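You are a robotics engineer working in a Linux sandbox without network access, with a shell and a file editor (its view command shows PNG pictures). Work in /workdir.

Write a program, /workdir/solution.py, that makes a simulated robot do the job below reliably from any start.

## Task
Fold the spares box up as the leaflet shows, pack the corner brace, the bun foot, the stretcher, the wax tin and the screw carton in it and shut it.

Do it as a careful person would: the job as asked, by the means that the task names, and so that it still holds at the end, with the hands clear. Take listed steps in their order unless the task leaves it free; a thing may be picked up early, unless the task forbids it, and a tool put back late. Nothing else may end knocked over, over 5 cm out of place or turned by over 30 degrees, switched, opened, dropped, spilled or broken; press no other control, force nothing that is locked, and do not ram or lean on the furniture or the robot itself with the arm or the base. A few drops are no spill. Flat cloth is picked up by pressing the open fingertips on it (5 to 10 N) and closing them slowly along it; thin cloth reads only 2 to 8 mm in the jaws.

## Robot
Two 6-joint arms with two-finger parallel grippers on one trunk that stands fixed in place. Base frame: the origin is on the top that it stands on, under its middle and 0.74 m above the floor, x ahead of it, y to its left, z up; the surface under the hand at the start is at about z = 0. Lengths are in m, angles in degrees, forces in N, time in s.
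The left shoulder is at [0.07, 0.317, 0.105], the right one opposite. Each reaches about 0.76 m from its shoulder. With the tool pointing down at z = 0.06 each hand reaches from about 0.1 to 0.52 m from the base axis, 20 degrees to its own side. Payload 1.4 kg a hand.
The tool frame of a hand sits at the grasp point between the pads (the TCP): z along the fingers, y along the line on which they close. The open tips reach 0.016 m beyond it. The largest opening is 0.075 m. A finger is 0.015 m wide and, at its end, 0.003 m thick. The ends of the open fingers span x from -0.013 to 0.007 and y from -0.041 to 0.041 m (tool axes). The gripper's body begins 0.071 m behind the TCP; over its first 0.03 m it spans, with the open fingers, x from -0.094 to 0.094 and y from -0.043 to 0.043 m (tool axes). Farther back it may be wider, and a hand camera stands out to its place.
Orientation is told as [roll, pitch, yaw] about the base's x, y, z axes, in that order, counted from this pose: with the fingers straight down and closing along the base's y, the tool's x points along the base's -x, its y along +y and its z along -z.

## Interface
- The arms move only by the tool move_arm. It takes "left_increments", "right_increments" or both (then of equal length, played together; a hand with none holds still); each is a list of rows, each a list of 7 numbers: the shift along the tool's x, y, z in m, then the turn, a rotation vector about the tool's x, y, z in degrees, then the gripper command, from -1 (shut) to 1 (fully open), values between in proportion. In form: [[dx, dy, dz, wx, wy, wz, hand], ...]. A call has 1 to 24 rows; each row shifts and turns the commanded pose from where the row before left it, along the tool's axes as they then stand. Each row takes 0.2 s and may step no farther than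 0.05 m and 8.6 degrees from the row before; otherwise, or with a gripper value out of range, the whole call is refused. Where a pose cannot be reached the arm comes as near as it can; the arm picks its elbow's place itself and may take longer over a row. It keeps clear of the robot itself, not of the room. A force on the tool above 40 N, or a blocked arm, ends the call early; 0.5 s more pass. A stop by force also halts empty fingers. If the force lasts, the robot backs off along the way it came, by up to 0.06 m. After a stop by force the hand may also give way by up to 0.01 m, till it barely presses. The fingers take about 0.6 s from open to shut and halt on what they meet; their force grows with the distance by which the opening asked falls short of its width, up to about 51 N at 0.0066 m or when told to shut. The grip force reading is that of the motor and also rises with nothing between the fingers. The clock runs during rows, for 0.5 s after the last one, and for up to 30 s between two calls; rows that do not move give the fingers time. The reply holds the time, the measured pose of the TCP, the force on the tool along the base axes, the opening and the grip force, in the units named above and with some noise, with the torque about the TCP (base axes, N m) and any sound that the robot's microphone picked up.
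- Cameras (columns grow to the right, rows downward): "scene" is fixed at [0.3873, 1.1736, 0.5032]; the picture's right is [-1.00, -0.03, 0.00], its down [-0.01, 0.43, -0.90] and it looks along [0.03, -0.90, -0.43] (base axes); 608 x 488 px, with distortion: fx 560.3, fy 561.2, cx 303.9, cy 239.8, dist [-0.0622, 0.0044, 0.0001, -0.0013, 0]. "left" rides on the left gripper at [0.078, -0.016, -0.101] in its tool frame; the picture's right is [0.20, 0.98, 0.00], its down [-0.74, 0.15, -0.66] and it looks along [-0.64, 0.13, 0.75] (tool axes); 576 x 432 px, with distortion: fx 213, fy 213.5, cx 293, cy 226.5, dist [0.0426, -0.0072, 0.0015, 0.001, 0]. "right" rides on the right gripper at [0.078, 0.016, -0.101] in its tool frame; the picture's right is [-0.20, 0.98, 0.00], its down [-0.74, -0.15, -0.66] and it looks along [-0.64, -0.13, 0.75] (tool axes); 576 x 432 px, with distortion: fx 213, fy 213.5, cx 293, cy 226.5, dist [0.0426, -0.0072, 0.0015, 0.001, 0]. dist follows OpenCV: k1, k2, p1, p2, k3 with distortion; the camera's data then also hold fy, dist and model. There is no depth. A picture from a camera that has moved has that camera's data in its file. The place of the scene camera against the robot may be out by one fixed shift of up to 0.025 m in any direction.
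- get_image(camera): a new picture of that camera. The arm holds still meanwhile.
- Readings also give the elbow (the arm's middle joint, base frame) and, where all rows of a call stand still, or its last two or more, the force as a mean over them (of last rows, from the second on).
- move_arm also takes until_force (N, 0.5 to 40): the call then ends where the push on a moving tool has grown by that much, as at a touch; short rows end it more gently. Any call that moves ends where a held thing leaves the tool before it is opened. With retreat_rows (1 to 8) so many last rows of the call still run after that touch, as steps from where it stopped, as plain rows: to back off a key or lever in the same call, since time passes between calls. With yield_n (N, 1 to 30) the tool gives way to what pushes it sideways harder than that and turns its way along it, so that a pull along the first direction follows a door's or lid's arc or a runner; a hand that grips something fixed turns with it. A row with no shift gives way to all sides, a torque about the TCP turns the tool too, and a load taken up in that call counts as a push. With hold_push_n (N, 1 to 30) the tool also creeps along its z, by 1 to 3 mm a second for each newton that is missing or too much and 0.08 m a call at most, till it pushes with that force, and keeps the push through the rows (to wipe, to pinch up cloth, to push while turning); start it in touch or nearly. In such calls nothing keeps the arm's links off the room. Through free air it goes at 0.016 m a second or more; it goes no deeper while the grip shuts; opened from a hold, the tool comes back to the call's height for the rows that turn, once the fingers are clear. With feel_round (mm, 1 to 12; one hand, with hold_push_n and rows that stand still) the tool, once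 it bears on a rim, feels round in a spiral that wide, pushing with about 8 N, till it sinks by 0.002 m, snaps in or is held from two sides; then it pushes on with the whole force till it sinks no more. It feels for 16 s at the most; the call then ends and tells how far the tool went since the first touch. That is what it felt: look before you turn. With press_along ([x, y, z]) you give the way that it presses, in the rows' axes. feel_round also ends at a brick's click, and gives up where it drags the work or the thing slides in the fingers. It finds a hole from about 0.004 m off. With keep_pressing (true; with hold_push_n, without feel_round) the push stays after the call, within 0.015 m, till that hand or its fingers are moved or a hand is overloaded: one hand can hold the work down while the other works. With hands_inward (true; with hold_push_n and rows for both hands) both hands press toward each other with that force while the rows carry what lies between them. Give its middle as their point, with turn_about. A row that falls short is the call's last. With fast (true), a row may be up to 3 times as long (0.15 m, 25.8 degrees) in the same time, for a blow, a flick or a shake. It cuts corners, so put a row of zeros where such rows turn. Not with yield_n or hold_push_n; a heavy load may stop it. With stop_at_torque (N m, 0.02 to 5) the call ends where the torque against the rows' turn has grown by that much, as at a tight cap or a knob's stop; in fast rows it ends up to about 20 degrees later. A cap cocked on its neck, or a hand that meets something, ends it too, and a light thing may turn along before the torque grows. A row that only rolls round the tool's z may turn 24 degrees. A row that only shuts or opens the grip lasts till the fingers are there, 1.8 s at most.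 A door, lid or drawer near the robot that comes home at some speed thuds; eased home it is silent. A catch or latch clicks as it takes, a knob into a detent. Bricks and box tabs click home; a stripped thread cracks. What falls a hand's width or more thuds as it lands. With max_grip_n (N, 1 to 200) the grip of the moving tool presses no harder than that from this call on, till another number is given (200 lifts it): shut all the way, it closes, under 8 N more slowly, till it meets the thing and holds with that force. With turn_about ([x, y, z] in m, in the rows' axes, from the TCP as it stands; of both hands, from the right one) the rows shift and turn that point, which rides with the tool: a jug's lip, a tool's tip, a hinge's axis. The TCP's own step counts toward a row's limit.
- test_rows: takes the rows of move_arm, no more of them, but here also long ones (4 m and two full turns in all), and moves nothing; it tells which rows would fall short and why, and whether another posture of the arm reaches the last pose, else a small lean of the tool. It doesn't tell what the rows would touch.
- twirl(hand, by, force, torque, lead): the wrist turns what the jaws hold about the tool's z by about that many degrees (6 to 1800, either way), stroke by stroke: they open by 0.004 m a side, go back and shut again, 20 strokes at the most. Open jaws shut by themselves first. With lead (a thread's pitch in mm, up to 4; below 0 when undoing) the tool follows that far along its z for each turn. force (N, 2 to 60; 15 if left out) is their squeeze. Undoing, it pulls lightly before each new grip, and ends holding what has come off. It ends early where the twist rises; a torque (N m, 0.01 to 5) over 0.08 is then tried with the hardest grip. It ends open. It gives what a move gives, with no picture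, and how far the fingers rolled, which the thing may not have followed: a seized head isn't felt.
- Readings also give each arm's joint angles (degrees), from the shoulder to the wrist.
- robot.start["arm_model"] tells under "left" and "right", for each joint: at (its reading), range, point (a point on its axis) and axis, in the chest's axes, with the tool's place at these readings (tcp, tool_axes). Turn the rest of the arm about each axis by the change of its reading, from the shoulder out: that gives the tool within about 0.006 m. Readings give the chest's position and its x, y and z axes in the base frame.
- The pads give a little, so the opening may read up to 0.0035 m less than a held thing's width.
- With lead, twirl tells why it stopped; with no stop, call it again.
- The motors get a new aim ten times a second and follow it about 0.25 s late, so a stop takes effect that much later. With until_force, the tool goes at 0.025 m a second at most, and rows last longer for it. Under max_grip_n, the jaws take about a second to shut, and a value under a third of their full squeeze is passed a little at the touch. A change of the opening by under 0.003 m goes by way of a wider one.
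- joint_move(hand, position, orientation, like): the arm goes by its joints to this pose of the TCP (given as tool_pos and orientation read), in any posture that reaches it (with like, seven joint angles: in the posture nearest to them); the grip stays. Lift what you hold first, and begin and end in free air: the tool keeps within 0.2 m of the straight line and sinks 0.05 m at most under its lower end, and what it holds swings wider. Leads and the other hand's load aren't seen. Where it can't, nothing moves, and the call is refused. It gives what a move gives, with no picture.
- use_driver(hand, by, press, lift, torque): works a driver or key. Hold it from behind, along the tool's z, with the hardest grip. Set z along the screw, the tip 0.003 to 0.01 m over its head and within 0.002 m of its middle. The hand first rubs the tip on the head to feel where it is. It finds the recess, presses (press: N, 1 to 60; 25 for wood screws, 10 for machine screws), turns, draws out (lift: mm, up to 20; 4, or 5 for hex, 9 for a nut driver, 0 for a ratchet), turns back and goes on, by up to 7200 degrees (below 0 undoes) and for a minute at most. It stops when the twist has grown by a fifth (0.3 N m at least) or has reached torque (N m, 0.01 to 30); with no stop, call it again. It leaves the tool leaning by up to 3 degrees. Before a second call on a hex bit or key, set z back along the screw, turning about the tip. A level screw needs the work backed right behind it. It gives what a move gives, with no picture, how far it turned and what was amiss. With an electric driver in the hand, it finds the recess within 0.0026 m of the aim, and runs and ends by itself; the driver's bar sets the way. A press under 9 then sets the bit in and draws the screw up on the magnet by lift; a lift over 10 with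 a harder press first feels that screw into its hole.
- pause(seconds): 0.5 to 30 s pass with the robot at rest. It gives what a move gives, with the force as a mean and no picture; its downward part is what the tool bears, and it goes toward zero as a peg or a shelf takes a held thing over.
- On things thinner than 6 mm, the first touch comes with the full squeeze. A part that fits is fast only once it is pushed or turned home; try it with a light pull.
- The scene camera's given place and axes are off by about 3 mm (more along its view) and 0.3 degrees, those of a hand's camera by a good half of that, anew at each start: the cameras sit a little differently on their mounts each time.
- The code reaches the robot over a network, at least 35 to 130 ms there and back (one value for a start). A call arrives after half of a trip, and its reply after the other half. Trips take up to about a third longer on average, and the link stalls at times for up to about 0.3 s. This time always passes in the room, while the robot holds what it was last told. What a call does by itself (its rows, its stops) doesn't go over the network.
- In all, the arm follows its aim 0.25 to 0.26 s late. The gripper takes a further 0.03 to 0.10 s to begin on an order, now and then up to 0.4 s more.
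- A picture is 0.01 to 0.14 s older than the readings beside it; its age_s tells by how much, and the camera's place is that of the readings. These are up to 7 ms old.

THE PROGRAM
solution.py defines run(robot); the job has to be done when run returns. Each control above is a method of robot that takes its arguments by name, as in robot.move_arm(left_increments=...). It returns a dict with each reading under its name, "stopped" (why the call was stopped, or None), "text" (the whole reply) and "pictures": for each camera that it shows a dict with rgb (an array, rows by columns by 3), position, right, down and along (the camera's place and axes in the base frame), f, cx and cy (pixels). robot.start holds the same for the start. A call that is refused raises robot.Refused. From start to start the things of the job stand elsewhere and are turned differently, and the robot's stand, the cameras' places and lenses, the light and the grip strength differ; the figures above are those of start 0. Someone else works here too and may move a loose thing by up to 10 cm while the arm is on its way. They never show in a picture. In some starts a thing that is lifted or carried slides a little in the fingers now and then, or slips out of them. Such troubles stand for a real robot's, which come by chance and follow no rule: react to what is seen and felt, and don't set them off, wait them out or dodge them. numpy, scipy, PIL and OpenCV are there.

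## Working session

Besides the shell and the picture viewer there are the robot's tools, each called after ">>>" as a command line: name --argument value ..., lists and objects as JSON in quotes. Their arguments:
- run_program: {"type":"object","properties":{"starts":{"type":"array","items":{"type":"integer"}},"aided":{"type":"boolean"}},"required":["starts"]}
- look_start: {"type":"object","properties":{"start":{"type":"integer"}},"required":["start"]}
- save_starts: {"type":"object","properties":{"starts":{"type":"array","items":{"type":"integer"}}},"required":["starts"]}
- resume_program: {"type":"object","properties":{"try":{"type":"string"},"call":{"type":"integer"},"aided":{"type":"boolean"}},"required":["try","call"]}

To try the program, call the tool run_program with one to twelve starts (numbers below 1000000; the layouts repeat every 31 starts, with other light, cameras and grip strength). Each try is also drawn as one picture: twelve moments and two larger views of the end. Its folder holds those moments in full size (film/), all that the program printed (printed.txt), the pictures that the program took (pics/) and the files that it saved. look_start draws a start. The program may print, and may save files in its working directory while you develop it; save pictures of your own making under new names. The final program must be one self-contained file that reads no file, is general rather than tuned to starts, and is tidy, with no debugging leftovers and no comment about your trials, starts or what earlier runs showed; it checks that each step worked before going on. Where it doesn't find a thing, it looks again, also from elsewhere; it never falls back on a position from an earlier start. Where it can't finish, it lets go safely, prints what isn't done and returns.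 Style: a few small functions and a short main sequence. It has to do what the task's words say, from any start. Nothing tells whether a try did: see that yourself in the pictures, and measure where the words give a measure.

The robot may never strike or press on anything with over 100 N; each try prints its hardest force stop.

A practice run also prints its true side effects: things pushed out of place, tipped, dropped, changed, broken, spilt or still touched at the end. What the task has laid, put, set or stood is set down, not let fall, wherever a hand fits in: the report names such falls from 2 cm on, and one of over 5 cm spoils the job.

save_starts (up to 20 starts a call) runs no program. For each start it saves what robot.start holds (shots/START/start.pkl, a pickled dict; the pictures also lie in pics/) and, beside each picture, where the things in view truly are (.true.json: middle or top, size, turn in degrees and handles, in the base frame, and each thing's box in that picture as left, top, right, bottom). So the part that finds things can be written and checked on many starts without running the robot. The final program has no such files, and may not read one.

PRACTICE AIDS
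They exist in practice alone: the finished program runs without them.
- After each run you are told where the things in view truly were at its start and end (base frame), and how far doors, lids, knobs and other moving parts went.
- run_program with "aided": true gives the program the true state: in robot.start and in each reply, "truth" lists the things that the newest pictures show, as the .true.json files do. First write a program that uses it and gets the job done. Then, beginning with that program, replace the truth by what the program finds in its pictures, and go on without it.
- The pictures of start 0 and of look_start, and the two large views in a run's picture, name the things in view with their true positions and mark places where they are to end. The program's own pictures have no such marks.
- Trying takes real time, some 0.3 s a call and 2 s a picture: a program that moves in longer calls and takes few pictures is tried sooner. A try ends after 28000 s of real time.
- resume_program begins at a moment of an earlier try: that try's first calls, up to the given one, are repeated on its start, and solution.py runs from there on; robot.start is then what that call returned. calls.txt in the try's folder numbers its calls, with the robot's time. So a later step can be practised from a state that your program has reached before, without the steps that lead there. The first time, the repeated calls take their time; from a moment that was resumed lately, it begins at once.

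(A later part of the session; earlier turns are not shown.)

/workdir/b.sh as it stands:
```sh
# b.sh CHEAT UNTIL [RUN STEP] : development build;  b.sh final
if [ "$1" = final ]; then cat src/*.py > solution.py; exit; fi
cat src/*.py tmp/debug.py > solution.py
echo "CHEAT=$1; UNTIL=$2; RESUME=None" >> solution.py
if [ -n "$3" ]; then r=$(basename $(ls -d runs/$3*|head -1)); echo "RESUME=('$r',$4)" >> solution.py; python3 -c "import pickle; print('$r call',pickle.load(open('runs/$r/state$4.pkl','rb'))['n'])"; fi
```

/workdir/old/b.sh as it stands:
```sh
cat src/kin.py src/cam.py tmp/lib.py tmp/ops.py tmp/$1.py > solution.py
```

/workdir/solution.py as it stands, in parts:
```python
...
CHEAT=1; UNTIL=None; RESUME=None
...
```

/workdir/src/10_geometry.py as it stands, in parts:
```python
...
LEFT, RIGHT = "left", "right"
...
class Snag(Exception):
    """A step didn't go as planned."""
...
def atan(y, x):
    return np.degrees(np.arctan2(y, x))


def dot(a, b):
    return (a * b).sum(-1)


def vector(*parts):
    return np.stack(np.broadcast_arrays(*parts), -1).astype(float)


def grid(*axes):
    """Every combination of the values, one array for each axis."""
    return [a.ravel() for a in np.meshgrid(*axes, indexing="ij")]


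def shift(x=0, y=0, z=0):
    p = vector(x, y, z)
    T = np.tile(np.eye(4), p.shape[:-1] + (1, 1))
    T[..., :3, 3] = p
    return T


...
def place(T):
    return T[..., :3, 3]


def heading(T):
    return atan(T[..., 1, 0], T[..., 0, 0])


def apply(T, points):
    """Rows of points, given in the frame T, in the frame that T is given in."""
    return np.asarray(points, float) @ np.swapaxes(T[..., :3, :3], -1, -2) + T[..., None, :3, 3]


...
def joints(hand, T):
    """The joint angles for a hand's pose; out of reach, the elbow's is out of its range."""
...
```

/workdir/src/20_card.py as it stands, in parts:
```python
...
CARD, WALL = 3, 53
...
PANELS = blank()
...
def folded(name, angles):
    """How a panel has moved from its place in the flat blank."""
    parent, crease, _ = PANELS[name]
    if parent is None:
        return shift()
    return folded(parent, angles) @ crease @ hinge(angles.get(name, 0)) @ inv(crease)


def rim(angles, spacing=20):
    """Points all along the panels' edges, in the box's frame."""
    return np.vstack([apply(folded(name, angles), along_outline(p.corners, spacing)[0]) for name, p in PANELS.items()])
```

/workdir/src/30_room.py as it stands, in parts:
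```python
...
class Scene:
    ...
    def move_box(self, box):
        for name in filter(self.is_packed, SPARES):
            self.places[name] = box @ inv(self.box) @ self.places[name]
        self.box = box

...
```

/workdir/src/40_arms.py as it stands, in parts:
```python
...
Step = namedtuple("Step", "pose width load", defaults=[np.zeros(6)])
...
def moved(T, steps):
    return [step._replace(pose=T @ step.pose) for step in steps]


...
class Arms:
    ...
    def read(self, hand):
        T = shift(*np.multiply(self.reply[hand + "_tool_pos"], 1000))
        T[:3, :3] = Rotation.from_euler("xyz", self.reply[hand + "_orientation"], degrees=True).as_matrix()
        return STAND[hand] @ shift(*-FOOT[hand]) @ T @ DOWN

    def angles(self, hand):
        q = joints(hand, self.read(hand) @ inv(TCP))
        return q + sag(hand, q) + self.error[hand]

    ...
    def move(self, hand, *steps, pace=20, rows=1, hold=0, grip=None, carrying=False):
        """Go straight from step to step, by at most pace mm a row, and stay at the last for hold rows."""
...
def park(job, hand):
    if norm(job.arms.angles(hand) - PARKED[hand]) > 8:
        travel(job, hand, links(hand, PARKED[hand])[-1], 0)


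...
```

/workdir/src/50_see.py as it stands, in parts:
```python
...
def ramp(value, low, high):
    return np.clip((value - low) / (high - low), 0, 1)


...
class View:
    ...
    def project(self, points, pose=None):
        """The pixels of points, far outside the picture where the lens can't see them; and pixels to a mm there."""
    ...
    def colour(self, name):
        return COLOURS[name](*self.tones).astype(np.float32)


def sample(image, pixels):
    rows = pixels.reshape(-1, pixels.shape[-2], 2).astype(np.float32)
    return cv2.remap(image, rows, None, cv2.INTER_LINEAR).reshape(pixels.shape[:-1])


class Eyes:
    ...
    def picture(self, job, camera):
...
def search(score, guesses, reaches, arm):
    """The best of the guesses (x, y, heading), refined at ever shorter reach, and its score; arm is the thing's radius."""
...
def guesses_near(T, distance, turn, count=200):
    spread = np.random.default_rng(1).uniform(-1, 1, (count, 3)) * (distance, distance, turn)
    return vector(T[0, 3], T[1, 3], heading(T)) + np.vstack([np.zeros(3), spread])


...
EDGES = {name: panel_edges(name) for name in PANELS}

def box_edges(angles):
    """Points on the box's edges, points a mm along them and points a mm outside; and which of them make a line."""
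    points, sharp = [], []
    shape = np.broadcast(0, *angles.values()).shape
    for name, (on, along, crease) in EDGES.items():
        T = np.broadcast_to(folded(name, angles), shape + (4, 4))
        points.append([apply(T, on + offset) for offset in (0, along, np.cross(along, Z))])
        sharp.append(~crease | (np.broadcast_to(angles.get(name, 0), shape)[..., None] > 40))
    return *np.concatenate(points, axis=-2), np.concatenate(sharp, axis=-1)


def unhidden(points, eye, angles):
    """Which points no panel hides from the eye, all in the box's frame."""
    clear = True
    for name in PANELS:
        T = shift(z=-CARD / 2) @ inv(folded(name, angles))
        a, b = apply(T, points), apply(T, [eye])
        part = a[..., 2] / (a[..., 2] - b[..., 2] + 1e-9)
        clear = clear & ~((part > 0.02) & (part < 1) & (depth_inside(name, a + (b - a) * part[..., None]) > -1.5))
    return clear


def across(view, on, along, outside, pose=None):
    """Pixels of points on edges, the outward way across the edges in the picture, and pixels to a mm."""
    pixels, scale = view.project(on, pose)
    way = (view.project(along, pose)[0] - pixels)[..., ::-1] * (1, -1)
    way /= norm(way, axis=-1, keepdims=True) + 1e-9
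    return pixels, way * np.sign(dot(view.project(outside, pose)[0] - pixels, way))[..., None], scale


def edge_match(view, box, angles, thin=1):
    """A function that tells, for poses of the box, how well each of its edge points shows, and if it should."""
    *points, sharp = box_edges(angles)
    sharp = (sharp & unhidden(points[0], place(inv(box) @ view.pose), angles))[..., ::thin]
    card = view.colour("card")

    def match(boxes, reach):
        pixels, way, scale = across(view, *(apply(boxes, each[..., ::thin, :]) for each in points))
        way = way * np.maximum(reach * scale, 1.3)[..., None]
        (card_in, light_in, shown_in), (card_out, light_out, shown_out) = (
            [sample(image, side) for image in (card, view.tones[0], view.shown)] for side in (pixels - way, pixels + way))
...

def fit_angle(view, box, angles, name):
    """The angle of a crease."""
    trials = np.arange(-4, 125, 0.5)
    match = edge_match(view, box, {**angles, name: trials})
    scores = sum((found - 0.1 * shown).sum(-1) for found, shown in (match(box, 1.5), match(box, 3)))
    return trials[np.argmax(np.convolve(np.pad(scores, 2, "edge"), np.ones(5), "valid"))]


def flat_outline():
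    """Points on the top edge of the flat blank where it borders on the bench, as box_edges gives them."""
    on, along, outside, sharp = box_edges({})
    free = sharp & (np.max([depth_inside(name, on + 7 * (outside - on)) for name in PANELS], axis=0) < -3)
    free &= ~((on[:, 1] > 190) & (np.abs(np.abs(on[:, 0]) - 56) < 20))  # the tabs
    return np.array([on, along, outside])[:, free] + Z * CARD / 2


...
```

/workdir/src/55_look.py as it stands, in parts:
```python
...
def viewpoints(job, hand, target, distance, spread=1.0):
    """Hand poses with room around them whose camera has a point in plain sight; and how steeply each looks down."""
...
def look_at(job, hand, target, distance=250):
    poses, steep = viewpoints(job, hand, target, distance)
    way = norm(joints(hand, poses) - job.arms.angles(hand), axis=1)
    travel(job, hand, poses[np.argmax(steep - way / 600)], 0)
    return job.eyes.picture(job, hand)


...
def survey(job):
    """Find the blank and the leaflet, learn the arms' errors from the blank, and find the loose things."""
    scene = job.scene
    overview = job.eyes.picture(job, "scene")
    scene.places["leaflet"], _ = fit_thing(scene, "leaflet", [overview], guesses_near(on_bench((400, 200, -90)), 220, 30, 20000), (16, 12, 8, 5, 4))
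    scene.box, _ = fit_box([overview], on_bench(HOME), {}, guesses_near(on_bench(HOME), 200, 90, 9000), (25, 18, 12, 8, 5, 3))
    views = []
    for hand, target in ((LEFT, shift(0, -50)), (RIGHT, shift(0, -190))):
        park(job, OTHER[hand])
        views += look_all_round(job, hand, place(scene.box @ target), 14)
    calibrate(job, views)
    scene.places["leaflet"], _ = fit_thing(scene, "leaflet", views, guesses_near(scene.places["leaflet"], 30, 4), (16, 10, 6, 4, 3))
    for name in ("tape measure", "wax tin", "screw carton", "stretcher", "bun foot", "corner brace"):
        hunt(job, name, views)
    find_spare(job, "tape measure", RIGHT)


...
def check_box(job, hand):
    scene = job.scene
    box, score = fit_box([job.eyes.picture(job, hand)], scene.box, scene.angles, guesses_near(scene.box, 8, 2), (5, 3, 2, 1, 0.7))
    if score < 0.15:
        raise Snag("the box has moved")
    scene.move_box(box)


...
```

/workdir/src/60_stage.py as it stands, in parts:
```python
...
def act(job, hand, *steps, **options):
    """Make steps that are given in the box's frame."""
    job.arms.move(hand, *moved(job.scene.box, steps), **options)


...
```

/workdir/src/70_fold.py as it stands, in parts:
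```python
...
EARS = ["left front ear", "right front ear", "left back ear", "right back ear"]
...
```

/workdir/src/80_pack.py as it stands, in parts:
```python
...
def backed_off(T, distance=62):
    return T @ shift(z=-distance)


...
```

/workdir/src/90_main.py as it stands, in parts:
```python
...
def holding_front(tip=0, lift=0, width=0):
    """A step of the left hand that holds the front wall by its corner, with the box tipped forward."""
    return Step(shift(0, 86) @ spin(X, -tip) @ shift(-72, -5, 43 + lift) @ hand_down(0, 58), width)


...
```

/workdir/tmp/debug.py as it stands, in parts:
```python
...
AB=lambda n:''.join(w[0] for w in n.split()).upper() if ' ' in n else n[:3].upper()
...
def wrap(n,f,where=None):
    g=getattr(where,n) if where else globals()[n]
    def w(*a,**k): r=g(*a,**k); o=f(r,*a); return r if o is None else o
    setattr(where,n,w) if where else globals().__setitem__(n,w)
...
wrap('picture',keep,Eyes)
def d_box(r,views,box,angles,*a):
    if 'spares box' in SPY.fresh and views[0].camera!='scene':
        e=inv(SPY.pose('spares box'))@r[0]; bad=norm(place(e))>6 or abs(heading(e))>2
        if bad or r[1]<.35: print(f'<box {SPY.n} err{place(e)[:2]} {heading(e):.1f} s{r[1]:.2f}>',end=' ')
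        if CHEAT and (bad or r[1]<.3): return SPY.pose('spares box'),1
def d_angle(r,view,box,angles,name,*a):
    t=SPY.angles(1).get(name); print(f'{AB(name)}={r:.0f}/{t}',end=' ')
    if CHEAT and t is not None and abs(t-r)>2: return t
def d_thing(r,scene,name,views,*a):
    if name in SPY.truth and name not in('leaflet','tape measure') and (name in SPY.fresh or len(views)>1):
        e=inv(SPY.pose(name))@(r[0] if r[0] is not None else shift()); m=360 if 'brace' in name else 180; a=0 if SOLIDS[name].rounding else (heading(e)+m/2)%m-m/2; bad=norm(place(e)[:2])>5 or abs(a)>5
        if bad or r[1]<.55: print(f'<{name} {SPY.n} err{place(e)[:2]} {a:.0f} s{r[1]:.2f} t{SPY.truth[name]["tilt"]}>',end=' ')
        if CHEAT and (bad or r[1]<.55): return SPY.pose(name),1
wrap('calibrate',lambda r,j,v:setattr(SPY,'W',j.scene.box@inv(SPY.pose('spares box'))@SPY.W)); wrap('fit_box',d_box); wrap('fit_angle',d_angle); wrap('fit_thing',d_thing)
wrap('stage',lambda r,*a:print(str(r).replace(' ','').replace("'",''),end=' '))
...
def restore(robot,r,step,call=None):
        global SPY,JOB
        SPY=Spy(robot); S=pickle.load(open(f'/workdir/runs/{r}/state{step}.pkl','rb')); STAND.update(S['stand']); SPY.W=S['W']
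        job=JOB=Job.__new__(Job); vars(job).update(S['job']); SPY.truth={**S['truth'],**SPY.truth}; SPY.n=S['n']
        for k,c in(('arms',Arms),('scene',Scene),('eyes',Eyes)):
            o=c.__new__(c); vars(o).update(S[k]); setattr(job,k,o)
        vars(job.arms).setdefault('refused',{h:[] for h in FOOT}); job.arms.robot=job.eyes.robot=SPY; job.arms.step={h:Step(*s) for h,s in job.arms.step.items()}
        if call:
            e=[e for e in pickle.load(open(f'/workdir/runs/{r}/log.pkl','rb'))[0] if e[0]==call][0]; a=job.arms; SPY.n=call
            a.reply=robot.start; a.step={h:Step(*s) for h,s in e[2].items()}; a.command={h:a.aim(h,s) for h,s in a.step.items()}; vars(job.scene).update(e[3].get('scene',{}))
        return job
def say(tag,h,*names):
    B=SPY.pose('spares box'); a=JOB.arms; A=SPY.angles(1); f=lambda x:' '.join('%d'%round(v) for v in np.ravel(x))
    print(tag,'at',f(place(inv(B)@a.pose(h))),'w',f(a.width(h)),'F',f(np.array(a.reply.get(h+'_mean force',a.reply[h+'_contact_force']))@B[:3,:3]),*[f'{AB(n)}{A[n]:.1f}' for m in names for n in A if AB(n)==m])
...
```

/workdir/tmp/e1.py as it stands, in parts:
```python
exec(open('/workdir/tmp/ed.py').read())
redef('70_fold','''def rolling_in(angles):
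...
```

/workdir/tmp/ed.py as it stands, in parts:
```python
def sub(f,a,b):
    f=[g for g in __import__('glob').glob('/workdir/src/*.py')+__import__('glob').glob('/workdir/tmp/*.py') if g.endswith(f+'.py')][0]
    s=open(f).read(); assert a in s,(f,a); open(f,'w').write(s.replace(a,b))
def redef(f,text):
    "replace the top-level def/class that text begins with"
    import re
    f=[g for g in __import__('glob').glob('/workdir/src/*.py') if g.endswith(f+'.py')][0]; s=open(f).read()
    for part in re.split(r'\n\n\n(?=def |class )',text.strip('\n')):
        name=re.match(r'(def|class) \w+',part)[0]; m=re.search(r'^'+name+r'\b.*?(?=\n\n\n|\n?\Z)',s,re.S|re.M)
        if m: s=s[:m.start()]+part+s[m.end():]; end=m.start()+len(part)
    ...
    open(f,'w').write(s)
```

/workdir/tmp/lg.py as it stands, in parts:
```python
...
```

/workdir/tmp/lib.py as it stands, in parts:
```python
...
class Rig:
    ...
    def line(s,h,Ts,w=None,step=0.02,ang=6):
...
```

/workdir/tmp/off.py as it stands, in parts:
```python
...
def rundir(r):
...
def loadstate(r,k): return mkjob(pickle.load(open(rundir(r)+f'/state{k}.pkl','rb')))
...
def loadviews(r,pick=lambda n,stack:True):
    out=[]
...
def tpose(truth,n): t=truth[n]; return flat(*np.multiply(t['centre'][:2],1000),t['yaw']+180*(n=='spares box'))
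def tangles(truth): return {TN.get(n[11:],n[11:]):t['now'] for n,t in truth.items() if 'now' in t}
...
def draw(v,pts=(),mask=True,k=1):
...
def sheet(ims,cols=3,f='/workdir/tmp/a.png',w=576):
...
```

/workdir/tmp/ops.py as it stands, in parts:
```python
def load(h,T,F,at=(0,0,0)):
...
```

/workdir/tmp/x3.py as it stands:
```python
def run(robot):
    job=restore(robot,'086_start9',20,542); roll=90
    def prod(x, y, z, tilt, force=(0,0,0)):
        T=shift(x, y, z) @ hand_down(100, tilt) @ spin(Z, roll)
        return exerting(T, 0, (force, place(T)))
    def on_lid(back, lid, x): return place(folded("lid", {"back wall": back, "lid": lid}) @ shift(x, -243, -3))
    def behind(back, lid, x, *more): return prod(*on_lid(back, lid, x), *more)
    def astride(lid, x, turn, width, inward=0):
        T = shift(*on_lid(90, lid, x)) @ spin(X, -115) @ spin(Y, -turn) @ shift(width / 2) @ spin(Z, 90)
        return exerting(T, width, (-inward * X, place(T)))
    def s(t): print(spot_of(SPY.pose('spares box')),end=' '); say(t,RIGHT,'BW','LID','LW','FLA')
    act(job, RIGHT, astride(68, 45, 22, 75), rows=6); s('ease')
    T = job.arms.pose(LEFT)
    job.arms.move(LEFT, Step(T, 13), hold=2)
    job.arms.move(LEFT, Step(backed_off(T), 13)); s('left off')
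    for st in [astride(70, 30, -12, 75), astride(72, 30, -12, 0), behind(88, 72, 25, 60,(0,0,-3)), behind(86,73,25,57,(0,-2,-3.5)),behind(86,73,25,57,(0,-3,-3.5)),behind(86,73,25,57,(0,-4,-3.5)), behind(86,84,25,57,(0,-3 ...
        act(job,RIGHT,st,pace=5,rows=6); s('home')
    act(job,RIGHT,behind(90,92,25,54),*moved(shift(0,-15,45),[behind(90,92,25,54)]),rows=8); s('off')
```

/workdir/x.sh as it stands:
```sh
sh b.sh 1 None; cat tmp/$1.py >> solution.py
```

>>> resume_program --try "086_start9" --call 542 --aided true

```text
start 9: the program ran to its end; ended at 1323 s after 12 calls; force stops 0; side effects: none; picture: runs/091_start9/film.png
truly, at the start (base frame, m): spares box middle [0.298, 0.292, 0.002], turned 148.0 degrees; corner brace middle [0.446, 0.502, 0.016], turned 102.0 degrees; spares box inside top [0.297, 0.29, 0.003], turned 148.0 degrees; bun foot middle [0.375, 0.575, 0.014], turned -26.0 degrees; stretcher middle [0.582, 0.545, 0.011], turned -96.0 degrees; wax tin middle [0.248, -0.187, 0.011], turned 151.0 degrees; screw carton middle [0.334, -0.248, 0.013], turned 13.0 degrees; spares box right front ear middle [0.247, 0.452, 0.002], turned to -0.0 degrees (shut 90.0, open 0.0); spares box right side middle [0.189, 0.358, 0.002], turned to 0.0 degrees (shut 90.0, open 0.0); tape measure middle [0.163, -0.106, 0.019], turned -49.0 degrees; spares box wall top middle [0.371, 0.41, 0.002], turned to -0.0 degrees (shut 90.0, open 0.0); spares box inner wall middle [0.385, 0.434, 0.002], turned to -0.0 degrees (shut 90.0, open 0.0); spares box front wall middle [0.355, 0.385, 0.002], turned to -0.0 degrees (shut 90.0, open 0.0); spares box right back ear middle [0.132, 0.265, 0.002], turned to 0.0 degrees (shut 90.0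, open 0.0); spares box left lid wing middle [0.283, 0.045, 0.002], turned to 0.0 degrees (shut 90.0, open 0.0); spares box lid flap middle [0.132, 0.024, 0.002], turned to 0.0 degrees (shut 90.0, open 0.0)
truly, at the end (base frame, m): spares box middle [0.365, 0.295, 0.002], turned 142.0 degrees; spares box inside top [0.364, 0.294, 0.003], turned 142.0 degrees; spares box lid middle [0.362, 0.292, 0.049], turned to 92.0 degrees (shut 90.0, open 0.0); spares box right front ear middle [0.358, 0.404, 0.027], turned to 89.6 degrees (shut 90.0, open 0.0); spares box left lid wing middle [0.44, 0.233, 0.029], turned to 87.9 degrees (shut 90.0, open 0.0); spares box right side middle [0.285, 0.358, 0.027], turned to 89.5 degrees (shut 90.0, open 0.0); spares box back wall middle [0.313, 0.23, 0.027], turned to 90.5 degrees (shut 90.0, open 0.0); spares box right lid wing middle [0.287, 0.354, 0.029], turned to 88.8 degrees (shut 90.0, open 0.0); spares box left side middle [0.445, 0.232, 0.027], turned to 89.5 degrees (shut 90.0, open 0.0); spares box wall top middle [0.415, 0.359, 0.053], turned to 82.0 degrees (shut 90.0, open 0.0); spares box lid flap middle [0.409, 0.351, 0.025], turned to 96.2 degrees (shut 90.0, open 0.0); spares box inner wall middle [0.413, 0.356, 0.028], turned to 97.1 degrees (shut 90.0, open 0.0); spares box front wall middle [0.417, 0.361, 0.027], turned to 89.5 degrees (shut 90.0, open 0.0); leaflet middle [0.504, 0.041, 0.133], turned -139.0 degrees; tape measure middle [0.163, -0.106, 0.019], turned -49.0 degrees
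truly, parts that move: spares box right front ear turns from 90 (shut) to 0 (open) degrees: -0 at the start, -0 to 89.6 on the way, 89.6 at the end; spares box right side turns from 90 (shut) to 0 (open) degrees: 0 at the start, 0 to 89.5 on the way, 89.5 at the end; spares box wall top turns from 90 (shut) to 0 (open) degrees: -0 at the start, -0 to 83.7 on the way, 82 at the end; spares box inner wall turns from 90 (shut) to 0 (open) degrees: -0 at the start, -0 to 97.1 on the way, 97.1 at the end; spares box front wall turns from 90 (shut) to 0 (open) degrees: -0 at the start, -0 to 89.7 on the way, 89.5 at the end; spares box right back ear turns from 90 (shut) to 0 (open) degrees: 0 at the start, 0 to 0 on the way, 0 at the end; spares box left lid wing turns from 90 (shut) to 0 (open) degrees: 0 at the start, 0 to 97 on the way, 87.9 at the end; spares box lid flap turns from 90 (shut) to 0 (open) degrees: 0 at the start, 0 to 96.2 on the way, 96.2 at the end
[204. 226.   8.] ease at 65 15 105 w 75 F 0 -1 2 BW90.5 LID56.0 LW94.4
[207. 228.  10.] left off at 68 13 106 w 75 F 0 0 1 BW90.5 LID56.1 LW86.8
[207. 230.  10.] home at 67 -4 107 w 75 F 0 -3 0 BW90.5 LID62.3 LW87.0
[208. 233.  11.] home at 38 3 105 w 0 F 1 -3 0 BW90.5 LID61.5 LW87.0
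[207. 232.  11.] home at 34 -3 78 w 0 F 1 1 2 BW90.5 LID72.7 LW87.3
[207. 232.  11.] home at 30 -12 74 w 0 F 1 0 1 BW90.1 LID74.5 LW87.3
[207. 232.  11.] home at 28 -14 73 w 0 F 1 2 2 BW90.0 LID74.6 LW87.3
[207. 232.  11.] home at 28 -14 73 w 0 F 1 0 2 BW90.0 LID74.6 LW87.3
[207. 232.  11.] home at 24 -14 51 w 0 F 1 -1 3 BW90.5 LID91.3 LW87.9
[207. 232.  11.] home at 24 4 48 w 0 F 0 -3 4 BW90.5 LID92.0 LW87.9
[207. 232.  11.] off at 25 -5 96 w 0 F -1 -1 0 BW90.5 LID92.0 LW87.9
```

```bash
cd /workdir; for s in "1 518 547" "0 478 490"; do set -- $s; echo == $1; python3 tmp/lg.py 86.$1 $2 $3 flap | awk '{print $1,$2,$NF}' | sed 's/fold_up//' | tr '\n' ';'; done; for s in 4 9 10 14 22; do echo; python3 tmp/lg.py 86.$s 480 640 flap | grep -v "lever\|trav\|None" | awk '$NF>100{print $1,$NF}' | tr '\n' ';'; done
```

```text
== 1
518 /lever 0.5;519 /lever 0.9;520 /lever 42.0;521 /lever 15.9;522 /lever 14.4;523 /lever 14.4;524 /lever 54.8;525 /lever 22.4;526 /lever 22.4;527 /lever 23.4;528 /lever 69.4;529 /lever 35.0;530 /lever 35.0;531 /lever 41.9;532 /lever 77.7;533 /lever 101.8;534 /lever 54.8;535 /lever 54.8;536 /lever 54.1;537 /lever 124.3;538 lever/set_jaws 113.1;539 /lever 69.3;540  69.3;541  75.1;542  172.0;543  172.0;544  99.5;545  99.5;546  99.5;547 look_at/travel 99.5;== 0
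478 /lever 28.6;479 /lever 43.2;480 /lever 125.2;481 lever/set_jaws 112.9;482 /lever 69.9;483  69.9;484  70.7;485  168.7;486  168.7;487  96.9;488  96.9;489  96.9;490 look_at/travel 96.9;
525 170.8;526 170.8;555 100.7;556 107.7;560 101.3;
512 167.9;513 168.0;543 106.1;
558 167.3;559 167.4;597 104.0;
631 168.1;632 168.1;
530 166.9;531 166.9;561 106.0;
```

```bash
cd /workdir; python3 - <<'EOF'
exec(open('/workdir/tmp/ed.py').read())
sub('x3','behind(88, 72, 25, 60,(0,0,-3)), behind(86,73,25,57,(0,-2,-3.5)),behind(86,73,25,57,(0,-3,-3.5)),behind(86,73,25,57,(0,-4,-3.5)), behind(86,84,25,57,(0,-3,-4.5)), behind(90,92,25,54,(0,0,-6))]','behind(90, 72, 25, 60,(0,2,-3)), behind(92,78,25,57,(0,2,-3.5))]')
sub('x3','''    act(job,RIGHT,behind(90,92,25,54),*''','''    print(SPY.n)
    for dy in (8,-3,-10,8):
        act(job,LEFT,*moved(shift(0,dy,25),[holding_front()]),pace=5,rows=4); s(f'tuck{dy}'); say('',LEFT)
    job.arms.move(LEFT, Step(backed_off(T), 13))
    act(job,RIGHT,behind(90,92,25,54,(0,0,-6)),pace=5,rows=6); s('home')
    act(job,RIGHT,behind(90,92,25,54),*''')
EOF
sh x.sh x3
```

```text
(no output)
```

>>> resume_program --try "086_start9" --call 542 --aided true

```text
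start 9: the program ran to its end; ended at 1326 s after 14 calls; force stops 0; side effects: none; picture: runs/092_start9/film.png
truly, at the start (base frame, m): spares box middle [0.298, 0.292, 0.002], turned 148.0 degrees; corner brace middle [0.446, 0.502, 0.016], turned 102.0 degrees; spares box inside top [0.297, 0.29, 0.003], turned 148.0 degrees; bun foot middle [0.375, 0.575, 0.014], turned -26.0 degrees; stretcher middle [0.582, 0.545, 0.011], turned -96.0 degrees; wax tin middle [0.248, -0.187, 0.011], turned 151.0 degrees; screw carton middle [0.334, -0.248, 0.013], turned 13.0 degrees; spares box right front ear middle [0.247, 0.452, 0.002], turned to -0.0 degrees (shut 90.0, open 0.0); spares box right side middle [0.189, 0.358, 0.002], turned to 0.0 degrees (shut 90.0, open 0.0); tape measure middle [0.163, -0.106, 0.019], turned -49.0 degrees; spares box wall top middle [0.371, 0.41, 0.002], turned to -0.0 degrees (shut 90.0, open 0.0); spares box inner wall middle [0.385, 0.434, 0.002], turned to -0.0 degrees (shut 90.0, open 0.0); spares box front wall middle [0.355, 0.385, 0.002], turned to -0.0 degrees (shut 90.0, open 0.0); spares box right back ear middle [0.132, 0.265, 0.002], turned to 0.0 degrees (shut 90.0, open 0.0); spares box left lid wing middle [0.283, 0.045, 0.002], turned to 0.0 degrees (shut 90.0, open 0.0); spares box lid flap middle [0.132, 0.024, 0.002], turned to 0.0 degrees (shut 90.0, open 0.0)
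truly, at the end (base frame, m): spares box middle [0.368, 0.297, 0.002], turned 146.0 degrees; spares box lid middle [0.366, 0.294, 0.049], turned to 92.0 degrees (shut 90.0, open 0.0); spares box right front ear middle [0.354, 0.405, 0.027], turned to 89.6 degrees (shut 90.0, open 0.0); spares box back wall middle [0.321, 0.228, 0.027], turned to 90.5 degrees (shut 90.0, open 0.0); spares box left lid wing middle [0.448, 0.241, 0.029], turned to 87.9 degrees (shut 90.0, open 0.0); spares box right side middle [0.284, 0.355, 0.027], turned to 89.5 degrees (shut 90.0, open 0.0); spares box right lid wing middle [0.286, 0.351, 0.029], turned to 88.8 degrees (shut 90.0, open 0.0); spares box left side middle [0.452, 0.24, 0.027], turned to 89.5 degrees (shut 90.0, open 0.0); spares box wall top middle [0.414, 0.364, 0.053], turned to 82.0 degrees (shut 90.0, open 0.0); spares box lid flap middle [0.408, 0.356, 0.025], turned to 96.2 degrees (shut 90.0, open 0.0); spares box inner wall middle [0.412, 0.361, 0.028], turned to 97.1 degrees (shut 90.0, open 0.0); spares box front wall middle [0.416, 0.367, 0.027], turned to 89.5 degrees (shut 90.0, open 0.0); leaflet middle [0.504, 0.041, 0.133], turned -139.0 degrees; tape measure middle [0.163, -0.106, 0.019], turned -49.0 degrees
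truly, parts that move: spares box right front ear turns from 90 (shut) to 0 (open) degrees: -0 at the start, -0 to 89.6 on the way, 89.6 at the end; spares box right side turns from 90 (shut) to 0 (open) degrees: 0 at the start, 0 to 89.5 on the way, 89.5 at the end; spares box wall top turns from 90 (shut) to 0 (open) degrees: -0 at the start, -0 to 83.7 on the way, 82 at the end; spares box inner wall turns from 90 (shut) to 0 (open) degrees: -0 at the start, -0 to 97.1 on the way, 97.1 at the end; spares box front wall turns from 90 (shut) to 0 (open) degrees: -0 at the start, -0 to 89.7 on the way, 89.5 at the end; spares box right back ear turns from 90 (shut) to 0 (open) degrees: 0 at the start, 0 to 0 on the way, 0 at the end; spares box left lid wing turns from 90 (shut) to 0 (open) degrees: 0 at the start, 0 to 97 on the way, 87.9 at the end; spares box lid flap turns from 90 (shut) to 0 (open) degrees: 0 at the start, 0 to 96.2 on the way, 96.2 at the end
[204. 226.   8.] ease at 65 15 105 w 75 F 0 -1 2 BW90.5 LID56.0 LW94.4
[207. 228.  10.] left off at 68 13 106 w 75 F 0 -1 1 BW90.5 LID56.1 LW86.8
[207. 230.  10.] home at 67 -5 108 w 75 F -1 2 1 BW90.5 LID62.3 LW87.0
[205. 233.  11.] home at 42 3 105 w 0 F 2 -4 1 BW90.5 LID61.1 LW86.9
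[204. 234.  11.] home at 40 2 79 w 0 F 0 -2 1 BW90.5 LID73.8 LW87.3
[201. 238.  12.] home at 40 2 77 w 0 F 0 -3 4 BW90.5 LID73.8 LW87.3
549
[206. 241.  10.] tuck8 at 36 1 77 w 0 F 1 -1 1 BW90.3 LID74.3 LW87.3
 at -72 76 66 w 0 F 0 1 -1
[206. 240.  11.] tuck-3 at 37 2 77 w 0 F 1 -2 3 BW90.4 LID74.5 LW87.3
 at -70 76 67 w 0 F -1 3 2
[207. 237.  14.] tuck-10 at 36 2 76 w 0 F 1 -2 3 BW90.5 LID75.1 LW87.3
 at -68 76 67 w 0 F 0 3 -1
[207. 237.  14.] tuck8 at 36 2 76 w 0 F 1 -2 2 BW90.4 LID75.2 LW87.3
 at -66 82 65 w 0 F 0 -1 1
[208. 236.  15.] home at 32 -1 48 w 0 F 1 -2 6 BW90.5 LID92.0 LW87.9
[208. 236.  15.] off at 24 -11 96 w 0 F 0 1 0 BW90.5 LID92.0 LW87.9
```

```bash
cd /workdir; cat > tmp/cache.py <<'EOF'
exec(open('/workdir/tmp/off.py').read())
def truebox(v): return v.job.W@tpose(v.job.truth,'spares box')
def allviews(run,key,starts=None):
    for d in sorted(glob.glob(f'/workdir/runs/{run:03d}_*')):
        s=d.split('start')[1]
        if starts and int(s) not in starts: continue
        for v in loadviews(f'{run}.{s}',lambda n,st:any(k in st for k in key)): v.s=int(s); yield v
EOF
cat > tmp/v1.py <<'EOF'
exec(open('/workdir/tmp/cache.py').read())
ims=[]
for s,n in ((0,171),(6,142),(24,96),(14,199),(22,468),(10,607)):
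    v=min(loadviews(f'86.{s}',lambda m,st:abs(m-n)<3 and 'inspect' in st),key=lambda v:abs(v.n-n)); A=tangles(v.job.truth); B=truebox(v)
    on,_,_,sh=box_edges(A); sh=sh&unhidden(on,place(inv(B)@v.pose),A)
    ims.append(draw(v,[apply(B,on[sh])]))
sheet(ims,3,w=520)
EOF
python3 tmp/v1.py
```

```text
Traceback (most recent call last):
  File "/workdir/tmp/v1.py", line 4, in <module>
    v=min(loadviews(f'86.{s}',lambda m,st:abs(m-n)<3 and 'inspect' in st),key=lambda v:abs(v.n-n)); A=tangles(v.job.truth); B=truebox(v)
ValueError: min() iterable argument is empty
```

View /workdir/tmp/a.png

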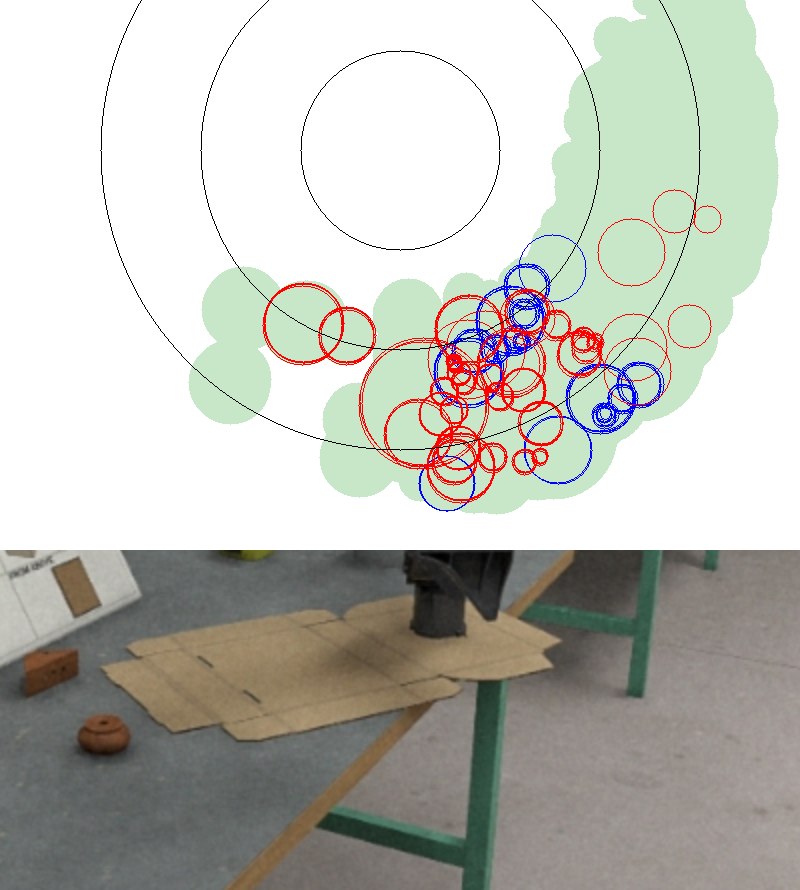

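```bash
cd /workdir; sed -i 's/abs(m-n)<3/abs(m-n)<12/' tmp/v1.py; python3 tmp/v1.py
```

```text
(no output)
```

View /workdir/tmp/a.png

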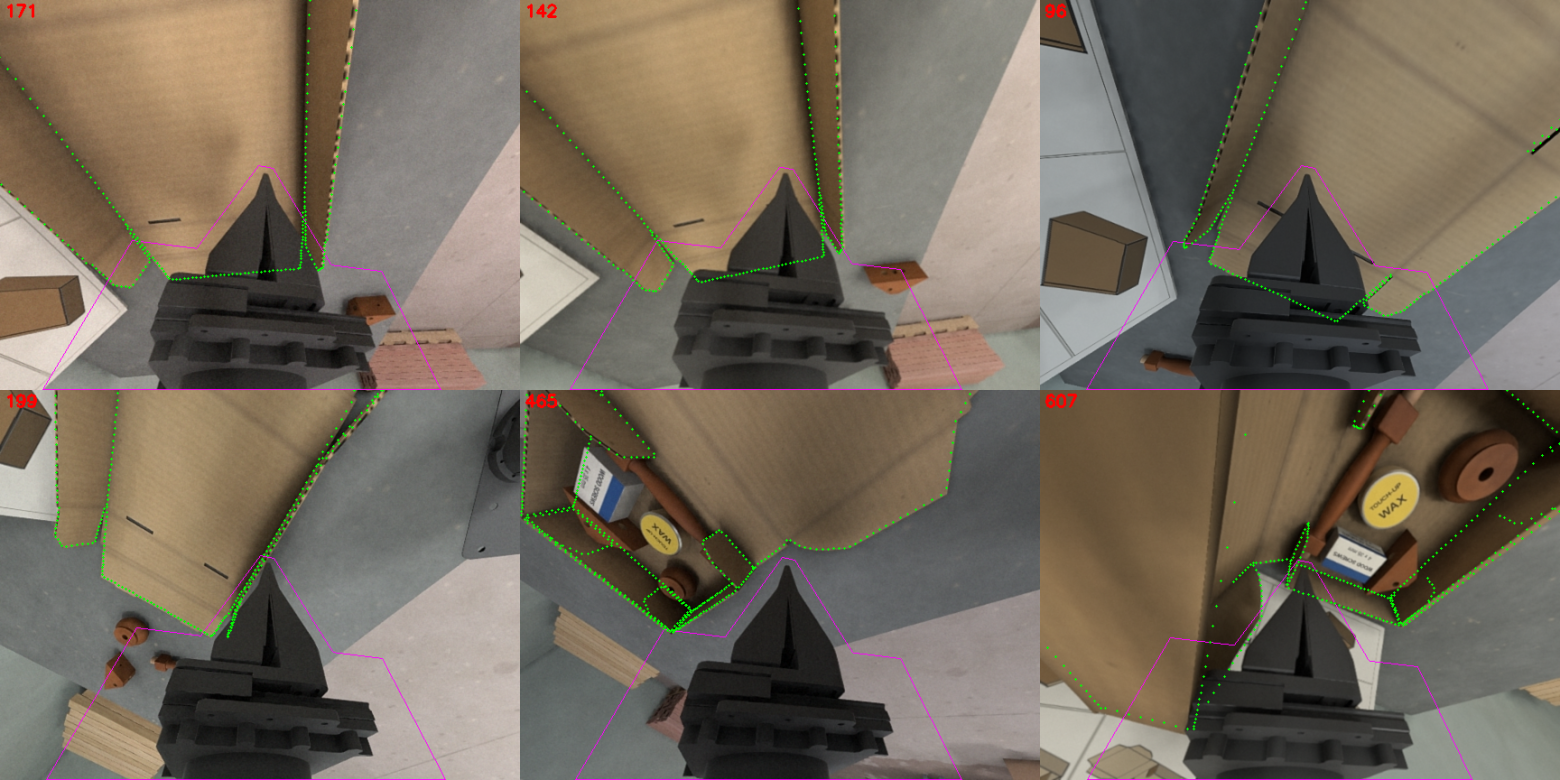

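```bash
cd /workdir; cat > tmp/e1.py <<'EOF'
exec(open('/workdir/tmp/ed.py').read())
redef('50_see','''def box_edges(angles):
    """Points on the box's edges, points a mm along them, a mm outside and on the card's face; and which of them make a line."""
    points, sharp = [], []
    shape = np.broadcast(0, *angles.values()).shape
    for name, (on, along, crease) in EDGES.items():
        T = np.broadcast_to(folded(name, angles), shape + (4, 4))
        points.append([apply(T, on + offset) for offset in (0, along, np.cross(along, Z), np.outer(~crease, Z * CARD / 2))])
        sharp.append(~crease | (np.broadcast_to(angles.get(name, 0), shape)[..., None] > 40))
    return *np.concatenate(points, axis=-2), np.concatenate(sharp, axis=-1)


def edge_match(view, box, angles, used=slice(None)):
    """A function that tells, for poses of the box, how well each of the edge points used shows, and if it should."""
    *points, sharp = box_edges(angles)
    points, card = [each[..., used, :] for each in points], view.colour("card")
    sharp = sharp[..., used] & unhidden(points[0], place(inv(box) @ view.pose), angles)

    def match(boxes, reach):
        *edges, faces = (apply(boxes, each) for each in points)
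        pixels, way, scale = across(view, *edges)
        pixels += way * np.abs(dot(view.project(faces)[0] - pixels, way))[..., None]
        way *= np.maximum(reach * scale, 1.3)[..., None]
        (card_in, light_in, shown_in), (card_out, light_out, shown_out) = (
            [sample(image, side) for image in (card, view.tones[0], view.shown)] for side in (pixels - way, pixels + way))
        shading = card_in * card_out * ramp(np.abs(light_in - light_out), 0.03, 0.3) * (reach < 6)
        shown = sharp * shown_in * shown_out
        return (card_in - card_out + 0.7 * shading) * shown, shown

    return match


def hangs_on(name, creases):
    return name is not None and (name in creases or hangs_on(PANELS[name].parent, creases))


def fit_box(view, box, angles, guesses, reaches, unsure=()):
    """The pose of the box by the panels that hang on no unsure crease, and the share of their edges that show where they should."""
    sure = np.concatenate([np.full(len(edges[0]), not hangs_on(name, unsure)) for name, edges in EDGES.items()])
    match = edge_match(view, box, angles, np.flatnonzero(sure)[::1 + len(guesses) // 2000])
    fitted, _ = search(lambda boxes, reach: match(boxes, reach)[0].sum(-1) - np.minimum(norm(place(boxes - box), axis=-1), 30) / 6,
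                       guesses, reaches, 170)
    found, shown = np.sum(match(fitted, 3), axis=1)
    return fitted, found / (shown + 10)
''')
s=open('/workdir/src/50_see.py').read(); a=s.index('def fit_angle('); b=s.index('def flat_outline')
open('/workdir/src/50_see.py','w').write(s[:a]+'''def fit_angles(view, box, angles, creases):
    """The angles of one or two creases."""
    best, count = 56, (61, 19)[len(creases) - 1]
    for span, reaches in ((60, (2 * len(creases), 4 * len(creases))), (7, (1.5, 3))):
        trials = best + vector(*grid(*[np.linspace(-span, span, count)] * len(creases)))
        match = edge_match(view, box, {**angles, **dict(zip(creases, trials.T))})
        best = trials[np.argmax(sum((found - 0.1 * shown).sum(-1) for found, shown in (match(box, reach) for reach in reaches)))]
    return dict(zip(creases, best))


'''+s[b:])
sub('50_see','on, along, outside, sharp = box_edges({})','on, along, outside, _, sharp = box_edges({})')
sub('55_look','fit_box([overview],','fit_box(overview,')
sub('55_look','fit_box([job.eyes.picture(job, hand)],','fit_box(job.eyes.picture(job, hand),')
EOF
python3 tmp/e1.py; cat > tmp/mk.py <<'EOF'
exec(open('/workdir/tmp/cache.py').read())
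EOF
cat > tmp/v2.py <<'EOF'
exec(open('/workdir/tmp/cache.py').read())
import collections,time
NAME={1:'left side',3:'right side',4:EARS[0],5:EARS[1],6:EARS[2],7:EARS[3],8:'inner wall',9:'front wall',16:'left wing',17:'right wing',18:'flap',20:'lid'}
R=collections.defaultdict(list); N={}
for v in allviews(int(sys.argv[1]),['expect']):
    if v.s not in N: N[v.s]={int(f.split('state')[1][:-4]):pickle.load(open(f,'rb'))['n'] for f in glob.glob(rundir(f'{sys.argv[1]}.{v.s}')+'/state*')}
    name=NAME[max(k for k,n in N[v.s].items() if n<v.n)]; sc=v.job.scene; t=tangles(v.job.truth)[name]; out=[]
    for uns in ((),(name,)):
        box,s=fit_box(v,sc.box,sc.angles,guesses_near(sc.box,25,6),(12,8,5,3,2,1),uns); e=xyh(inv(truebox(v))@box)
        if norm(e[:2])>7 or abs(e[2])>2.5 or s<.35: print(v.s,v.n,name,len(uns),e.round(),round(s,2))
        out.append(fit_angles(v,box,sc.angles,[name])[name]-t)
    R[name].append(out)
for k,r in R.items(): print(k,*[' '.join('%d'%round(x) for x in c)+' |' for c in np.transpose(r)])
EOF
time python3 tmp/v2.py 86
```

```text
10 136 right side 0 [-6.  5. -4.] 0.46
10 607 lid 0 [9. 2. 1.] 0.53
22 95 left side 0 [  0. -10.  -1.] 0.58
22 95 left side 1 [ 9.  2. -8.] 0.44
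24 96 left side 0 [ 0. -8. -1.] 0.56
6 142 right side 1 [-1. 10. -0.] 0.44
left side 1 -1 -1 -1 1 0 0 0 2 1 -1 1 -1 0 | 1 0 -1 -1 0 0 -1 -1 39 2 1 0 -1 0 |
right side 1 1 1 8 -1 1 0 15 1 0 0 0 1 0 | 2 2 1 2 0 -1 0 15 1 1 1 0 0 1 |
left front ear 1 1 0 0 0 1 1 0 0 0 0 | 2 1 0 3 2 3 1 1 4 3 3 |
right front ear 1 13 0 15 3 0 0 0 14 3 3 | 15 14 15 15 3 2 14 1 14 3 3 |
left back ear 0 0 1 0 1 -1 1 1 1 1 1 | 0 0 -1 0 0 0 0 0 0 1 1 |
right back ear 1 -1 -1 0 -1 0 1 -1 0 0 0 | 1 -1 -1 0 -2 0 1 0 0 0 -1 |
inner wall -5 -2 -2 -2 -3 1 -2 0 -2 -4 -2 | -4 -10 -2 -11 -4 2 2 -20 0 -4 -9 |
front wall 0 0 0 0 0 0 0 0 | -2 -1 -1 -3 -2 -2 -4 -2 |
left wing 0 -1 -1 -1 -1 1 -1 | 0 -1 0 -1 1 -2 0 |
right wing -4 -1 0 0 -7 -4 -11 0 0 1 | 12 -3 17 2 -10 7 54 14 4 6 |
flap -2 -2 0 -1 0 -2 -1 | 1 1 2 1 1 0 1 |
lid 0 -2 54 -1 -1 | 0 -1 70 0 0 |
real	2m49.946s
user	2m41.603s
sys	0m14.242s
```

```bash
cd /workdir; cat > tmp/e1.py <<'EOF'
exec(open('/workdir/tmp/ed.py').read())
redef('55_look','''def look_at(job, hand, target, distance=250, merit=lambda cameras: 0):
    """A picture of a point from well above it, not from where the hand is, and from a camera pose of high merit."""
    poses, steep = viewpoints(job, hand, target, distance)
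    way = norm(joints(hand, poses) - job.arms.angles(hand), axis=1)
    travel(job, hand, poses[np.argmax(steep + merit(poses @ job.eyes.mount[hand]) - way / 600 - (way < 15))], 0)
    return job.eyes.picture(job, hand)


def inspect(job, *creases):
    """Look at the box from above for its pose, and for the angles of some creases."""
    scene = job.scene
    focus = scene.box @ (folded(PANELS[creases[0]].parent, scene.angles) @ PANELS[creases[0]].crease if creases else shift(0, -40))

    def merit(cameras):
        x, y, z = apply(inv(cameras) @ scene.box, rim(scene.angles)).T
        _, inward, up = place(inv(focus) @ cameras).T * [[1], [-1], [1]]
        return np.mean((np.abs(x) < 1.25 * z) & (y > -z) & (y < 0.1 * z), axis=0) + 0.3 * ramp(atan(inward, up), 5, 22) * (focus[2, 2] > 0.9)

    view = look_at(job, LEFT, place(focus) * 0.65 + place(scene.box @ shift(0, -70)) * 0.35, 250 if creases else 300, merit)
    box, score = fit_box(view, scene.box, scene.angles, guesses_near(scene.box, 25, 6), (12, 8, 5, 3, 2, 1), job.unsure)
    if score < 0.4:
        afar = fit_box(view, scene.box, scene.angles, guesses_near(scene.box, 130, 45, 5000), (25, 18, 12, 8, 5, 3, 2, 1), job.unsure)
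        box, score = afar if afar[1] > score + 0.05 else (box, score)
    if score < 0.28:
        raise Snag("the box can't be made out")
    for _ in range(2 * bool(creases)):
        scene.angles.update(fit_angles(view, box, scene.angles, creases))
        box, _ = fit_box(view, box, scene.angles, guesses_near(box, 6, 2), (3, 2, 1))
    scene.move_box(box)
    job.unsure = []


def look_again(job):
    if job.arms.error[LEFT].any():
        park(job, RIGHT)
        inspect(job, *job.unsure)
''')
sub('/off',"    vars(job.arms).setdefault('refused'","    vars(job).setdefault('unsure',[]); vars(job.arms).setdefault('refused'")
sub('debug',"vars(job.arms).setdefault('refused'","vars(job).setdefault('unsure',[]); vars(job.arms).setdefault('refused'")
sub('debug',"def d_box(r,views,box,angles,*a):\n    if 'spares box' in SPY.fresh and views[0].camera!='scene':","def d_box(r,view,box,angles,*a):\n    if 'spares box' in SPY.fresh and view.camera!='scene':")
sub('debug',"norm(place(e))>6 or abs(heading(e))>2","norm(place(e))>9 or abs(heading(e))>3.2")
redef('','') if 0 else None
s=open('/workdir/tmp/debug.py').read(); a=s.index('def d_angle'); b=s.index('def d_thing')
open('/workdir/tmp/debug.py','w').write((s[:a]+'''def d_angle(r,job,*names):
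    for name in names:
        t=SPY.angles(1).get(name); r=job.scene.angles[name]; print(f'{AB(name)}={r:.0f}'+f'/{t}'*(t is None or abs(t-r)>1.5),end=' ')
        if CHEAT and t is not None and abs(t-r)>2: job.scene.angles[name]=t
'''+s[b:]).replace("wrap('fit_angle',d_angle)","wrap('inspect',d_angle)"))
EOF
python3 tmp/e1.py; cat > tmp/v3.py <<'EOF'
exec(open('/workdir/tmp/cache.py').read())
class Done(Exception): pass
def travel(job,hand,T,w): raise Done(T@job.eyes.mount[hand])
NAME={1:'left side',3:'right side',4:EARS[0],5:EARS[1],7:EARS[3],8:'inner wall',9:'front wall',16:'left wing',17:'right wing',18:'flap'}
for k,name in NAME.items():
    print(name,end=': ')
    for s in (0,1,10,22):
        job=loadstate(f'86.{s}',k+1); sc=job.scene
        try: inspect(job,name)
        except Done as e: C=e.args[0]
        on,al,out,_,sh=box_edges(sc.angles); x,y,z=apply(inv(C)@sc.box,on).T; vis=sh&(abs(x)<1.25*z)&(y>-z)&(y<.1*z)&unhidden(on,place(inv(sc.box)@C),sc.angles); d=(al-on)[vis]
        f=sc.box@folded(PANELS[name].parent,sc.angles)@PANELS[name].crease; p=place(inv(f)@C)
        own=np.concatenate([np.full(len(e[0]),n==name) for n,e in EDGES.items()])
        print('nx%d ny%d own%d view%d h%d |'%((d[:,1]**2).sum(),(d[:,0]**2).sum(),(vis&own).sum(),atan(p[2],p[1]),C[2,3]),end=' ')
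    print()
EOF
python3 tmp/v3.py
```

```text
left side: nx178 ny39 own54 view120 h256 | nx170 ny22 own54 view111 h261 | nx182 ny33 own54 view119 h256 | nx192 ny10 own54 view114 h256 | 
right side: nx202 ny37 own54 view110 h238 | nx203 ny37 own54 view109 h238 | nx200 ny37 own54 view111 h238 | nx203 ny37 own54 view109 h238 | 
left front ear: nx103 ny42 own35 view126 h216 | nx139 ny56 own35 view125 h260 | nx108 ny42 own35 view128 h216 | nx137 ny57 own35 view124 h260 | 
right front ear: nx219 ny88 own34 view-169 h254 | nx215 ny78 own35 view179 h285 | nx215 ny86 own34 view-167 h254 | nx216 ny87 own35 view177 h258 | 
right back ear: nx181 ny141 own34 view-86 h230 | nx189 ny144 own34 view-102 h230 | nx160 ny136 own34 view-77 h230 | nx187 ny145 own34 view-107 h230 | 
inner wall: nx137 ny147 own81 view120 h239 | nx156 ny152 own81 view119 h239 | nx149 ny149 own81 view120 h239 | nx110 ny139 own81 view119 h261 | 
front wall: nx152 ny165 own2 view114 h239 | nx130 ny157 own2 view114 h261 | nx151 ny164 own2 view114 h239 | nx128 ny157 own2 view114 h261 | 
left wing: nx159 ny214 own58 view116 h264 | nx160 ny213 own58 view115 h264 | nx160 ny213 own58 view115 h264 | nx162 ny179 own58 view120 h221 | 
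right wing: nx162 ny173 own58 view115 h238 | nx161 ny173 own58 view115 h238 | nx160 ny170 own58 view115 h238 | nx161 ny164 own58 view114 h238 | 
flap: nx192 ny210 own74 view108 h230 | nx190 ny272 own71 view99 h239 | nx188 ny212 own74 view108 h230 | nx194 ny239 own70 view100 h239 | 
```

```bash
cd /workdir; python3 - <<'EOF'
exec(open('/workdir/tmp/ed.py').read())
sub('55_look',''' * (focus[2, 2] > 0.9)''','')
sub('55_look','''        _, inward, up = place(inv(focus) @ cameras).T * [[1], [-1], [1]]
''','''        _, outward, up = place(inv(focus) @ cameras).T
''')
sub('55_look','atan(inward, up)','atan(-outward, up)')
EOF
cat > tmp/v4.py <<'EOF'
exec(open('/workdir/tmp/cache.py').read())
import time
def look_at(*a): return v
for key,starts,names in ((['look_again'],(2,6,24),['front wall','inner wall']),(['shut'],(0,1,10,14),['back wall','lid'])):
  for v in allviews(86,key,starts):
    if v.n<250 or 'inspect' not in v.stack: continue
    job=v.job; job.unsure=names; T=tangles(job.truth); t=time.time()
    if 'lid' in names: job.scene.angles.update({'back wall':50,'lid':45})
    try: inspect(job,*names); print(v.s,v.n,xyh(inv(truebox(v))@job.scene.box).round(),[(round(job.scene.angles[n]),T[n]) for n in names],T['wall top'],'%.0fs'%(time.time()-t))
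    except Snag as e: print(v.s,v.n,e)
EOF
python3 tmp/v4.py
```

```text
2 303 [ 2. -1. -1.] [(59, 50.9), (34, 36.2)] 5.1 6s
2 328 [ 5. -1. -1.] [(48, 56.4), (47, 32.5)] 5.4 5s
2 355 [ 5. -1. -1.] [(49, 58.0), (45, 27.9)] 5.2 4s
24 259 [ 2. -1. -1.] [(57, 50.6), (38, 36.4)] 7.9 5s
24 288 [ 6. -1. -1.] [(47, 56.1), (49, 29.2)] 7.9 5s
24 317 [ 1. -1.  0.] [(50, 57.1), (42, 25.0)] 7.9 3s
6 268 [ 2.  1. -1.] [(49, 50.8), (45, 38.8)] 3.9 3s
6 294 [ 2. -1. -0.] [(58, 57.5), (33, 31.1)] 3.9 3s
6 321 [ 2. -1. -1.] [(57, 59.0), (35, 29.5)] 4.0 3s
```

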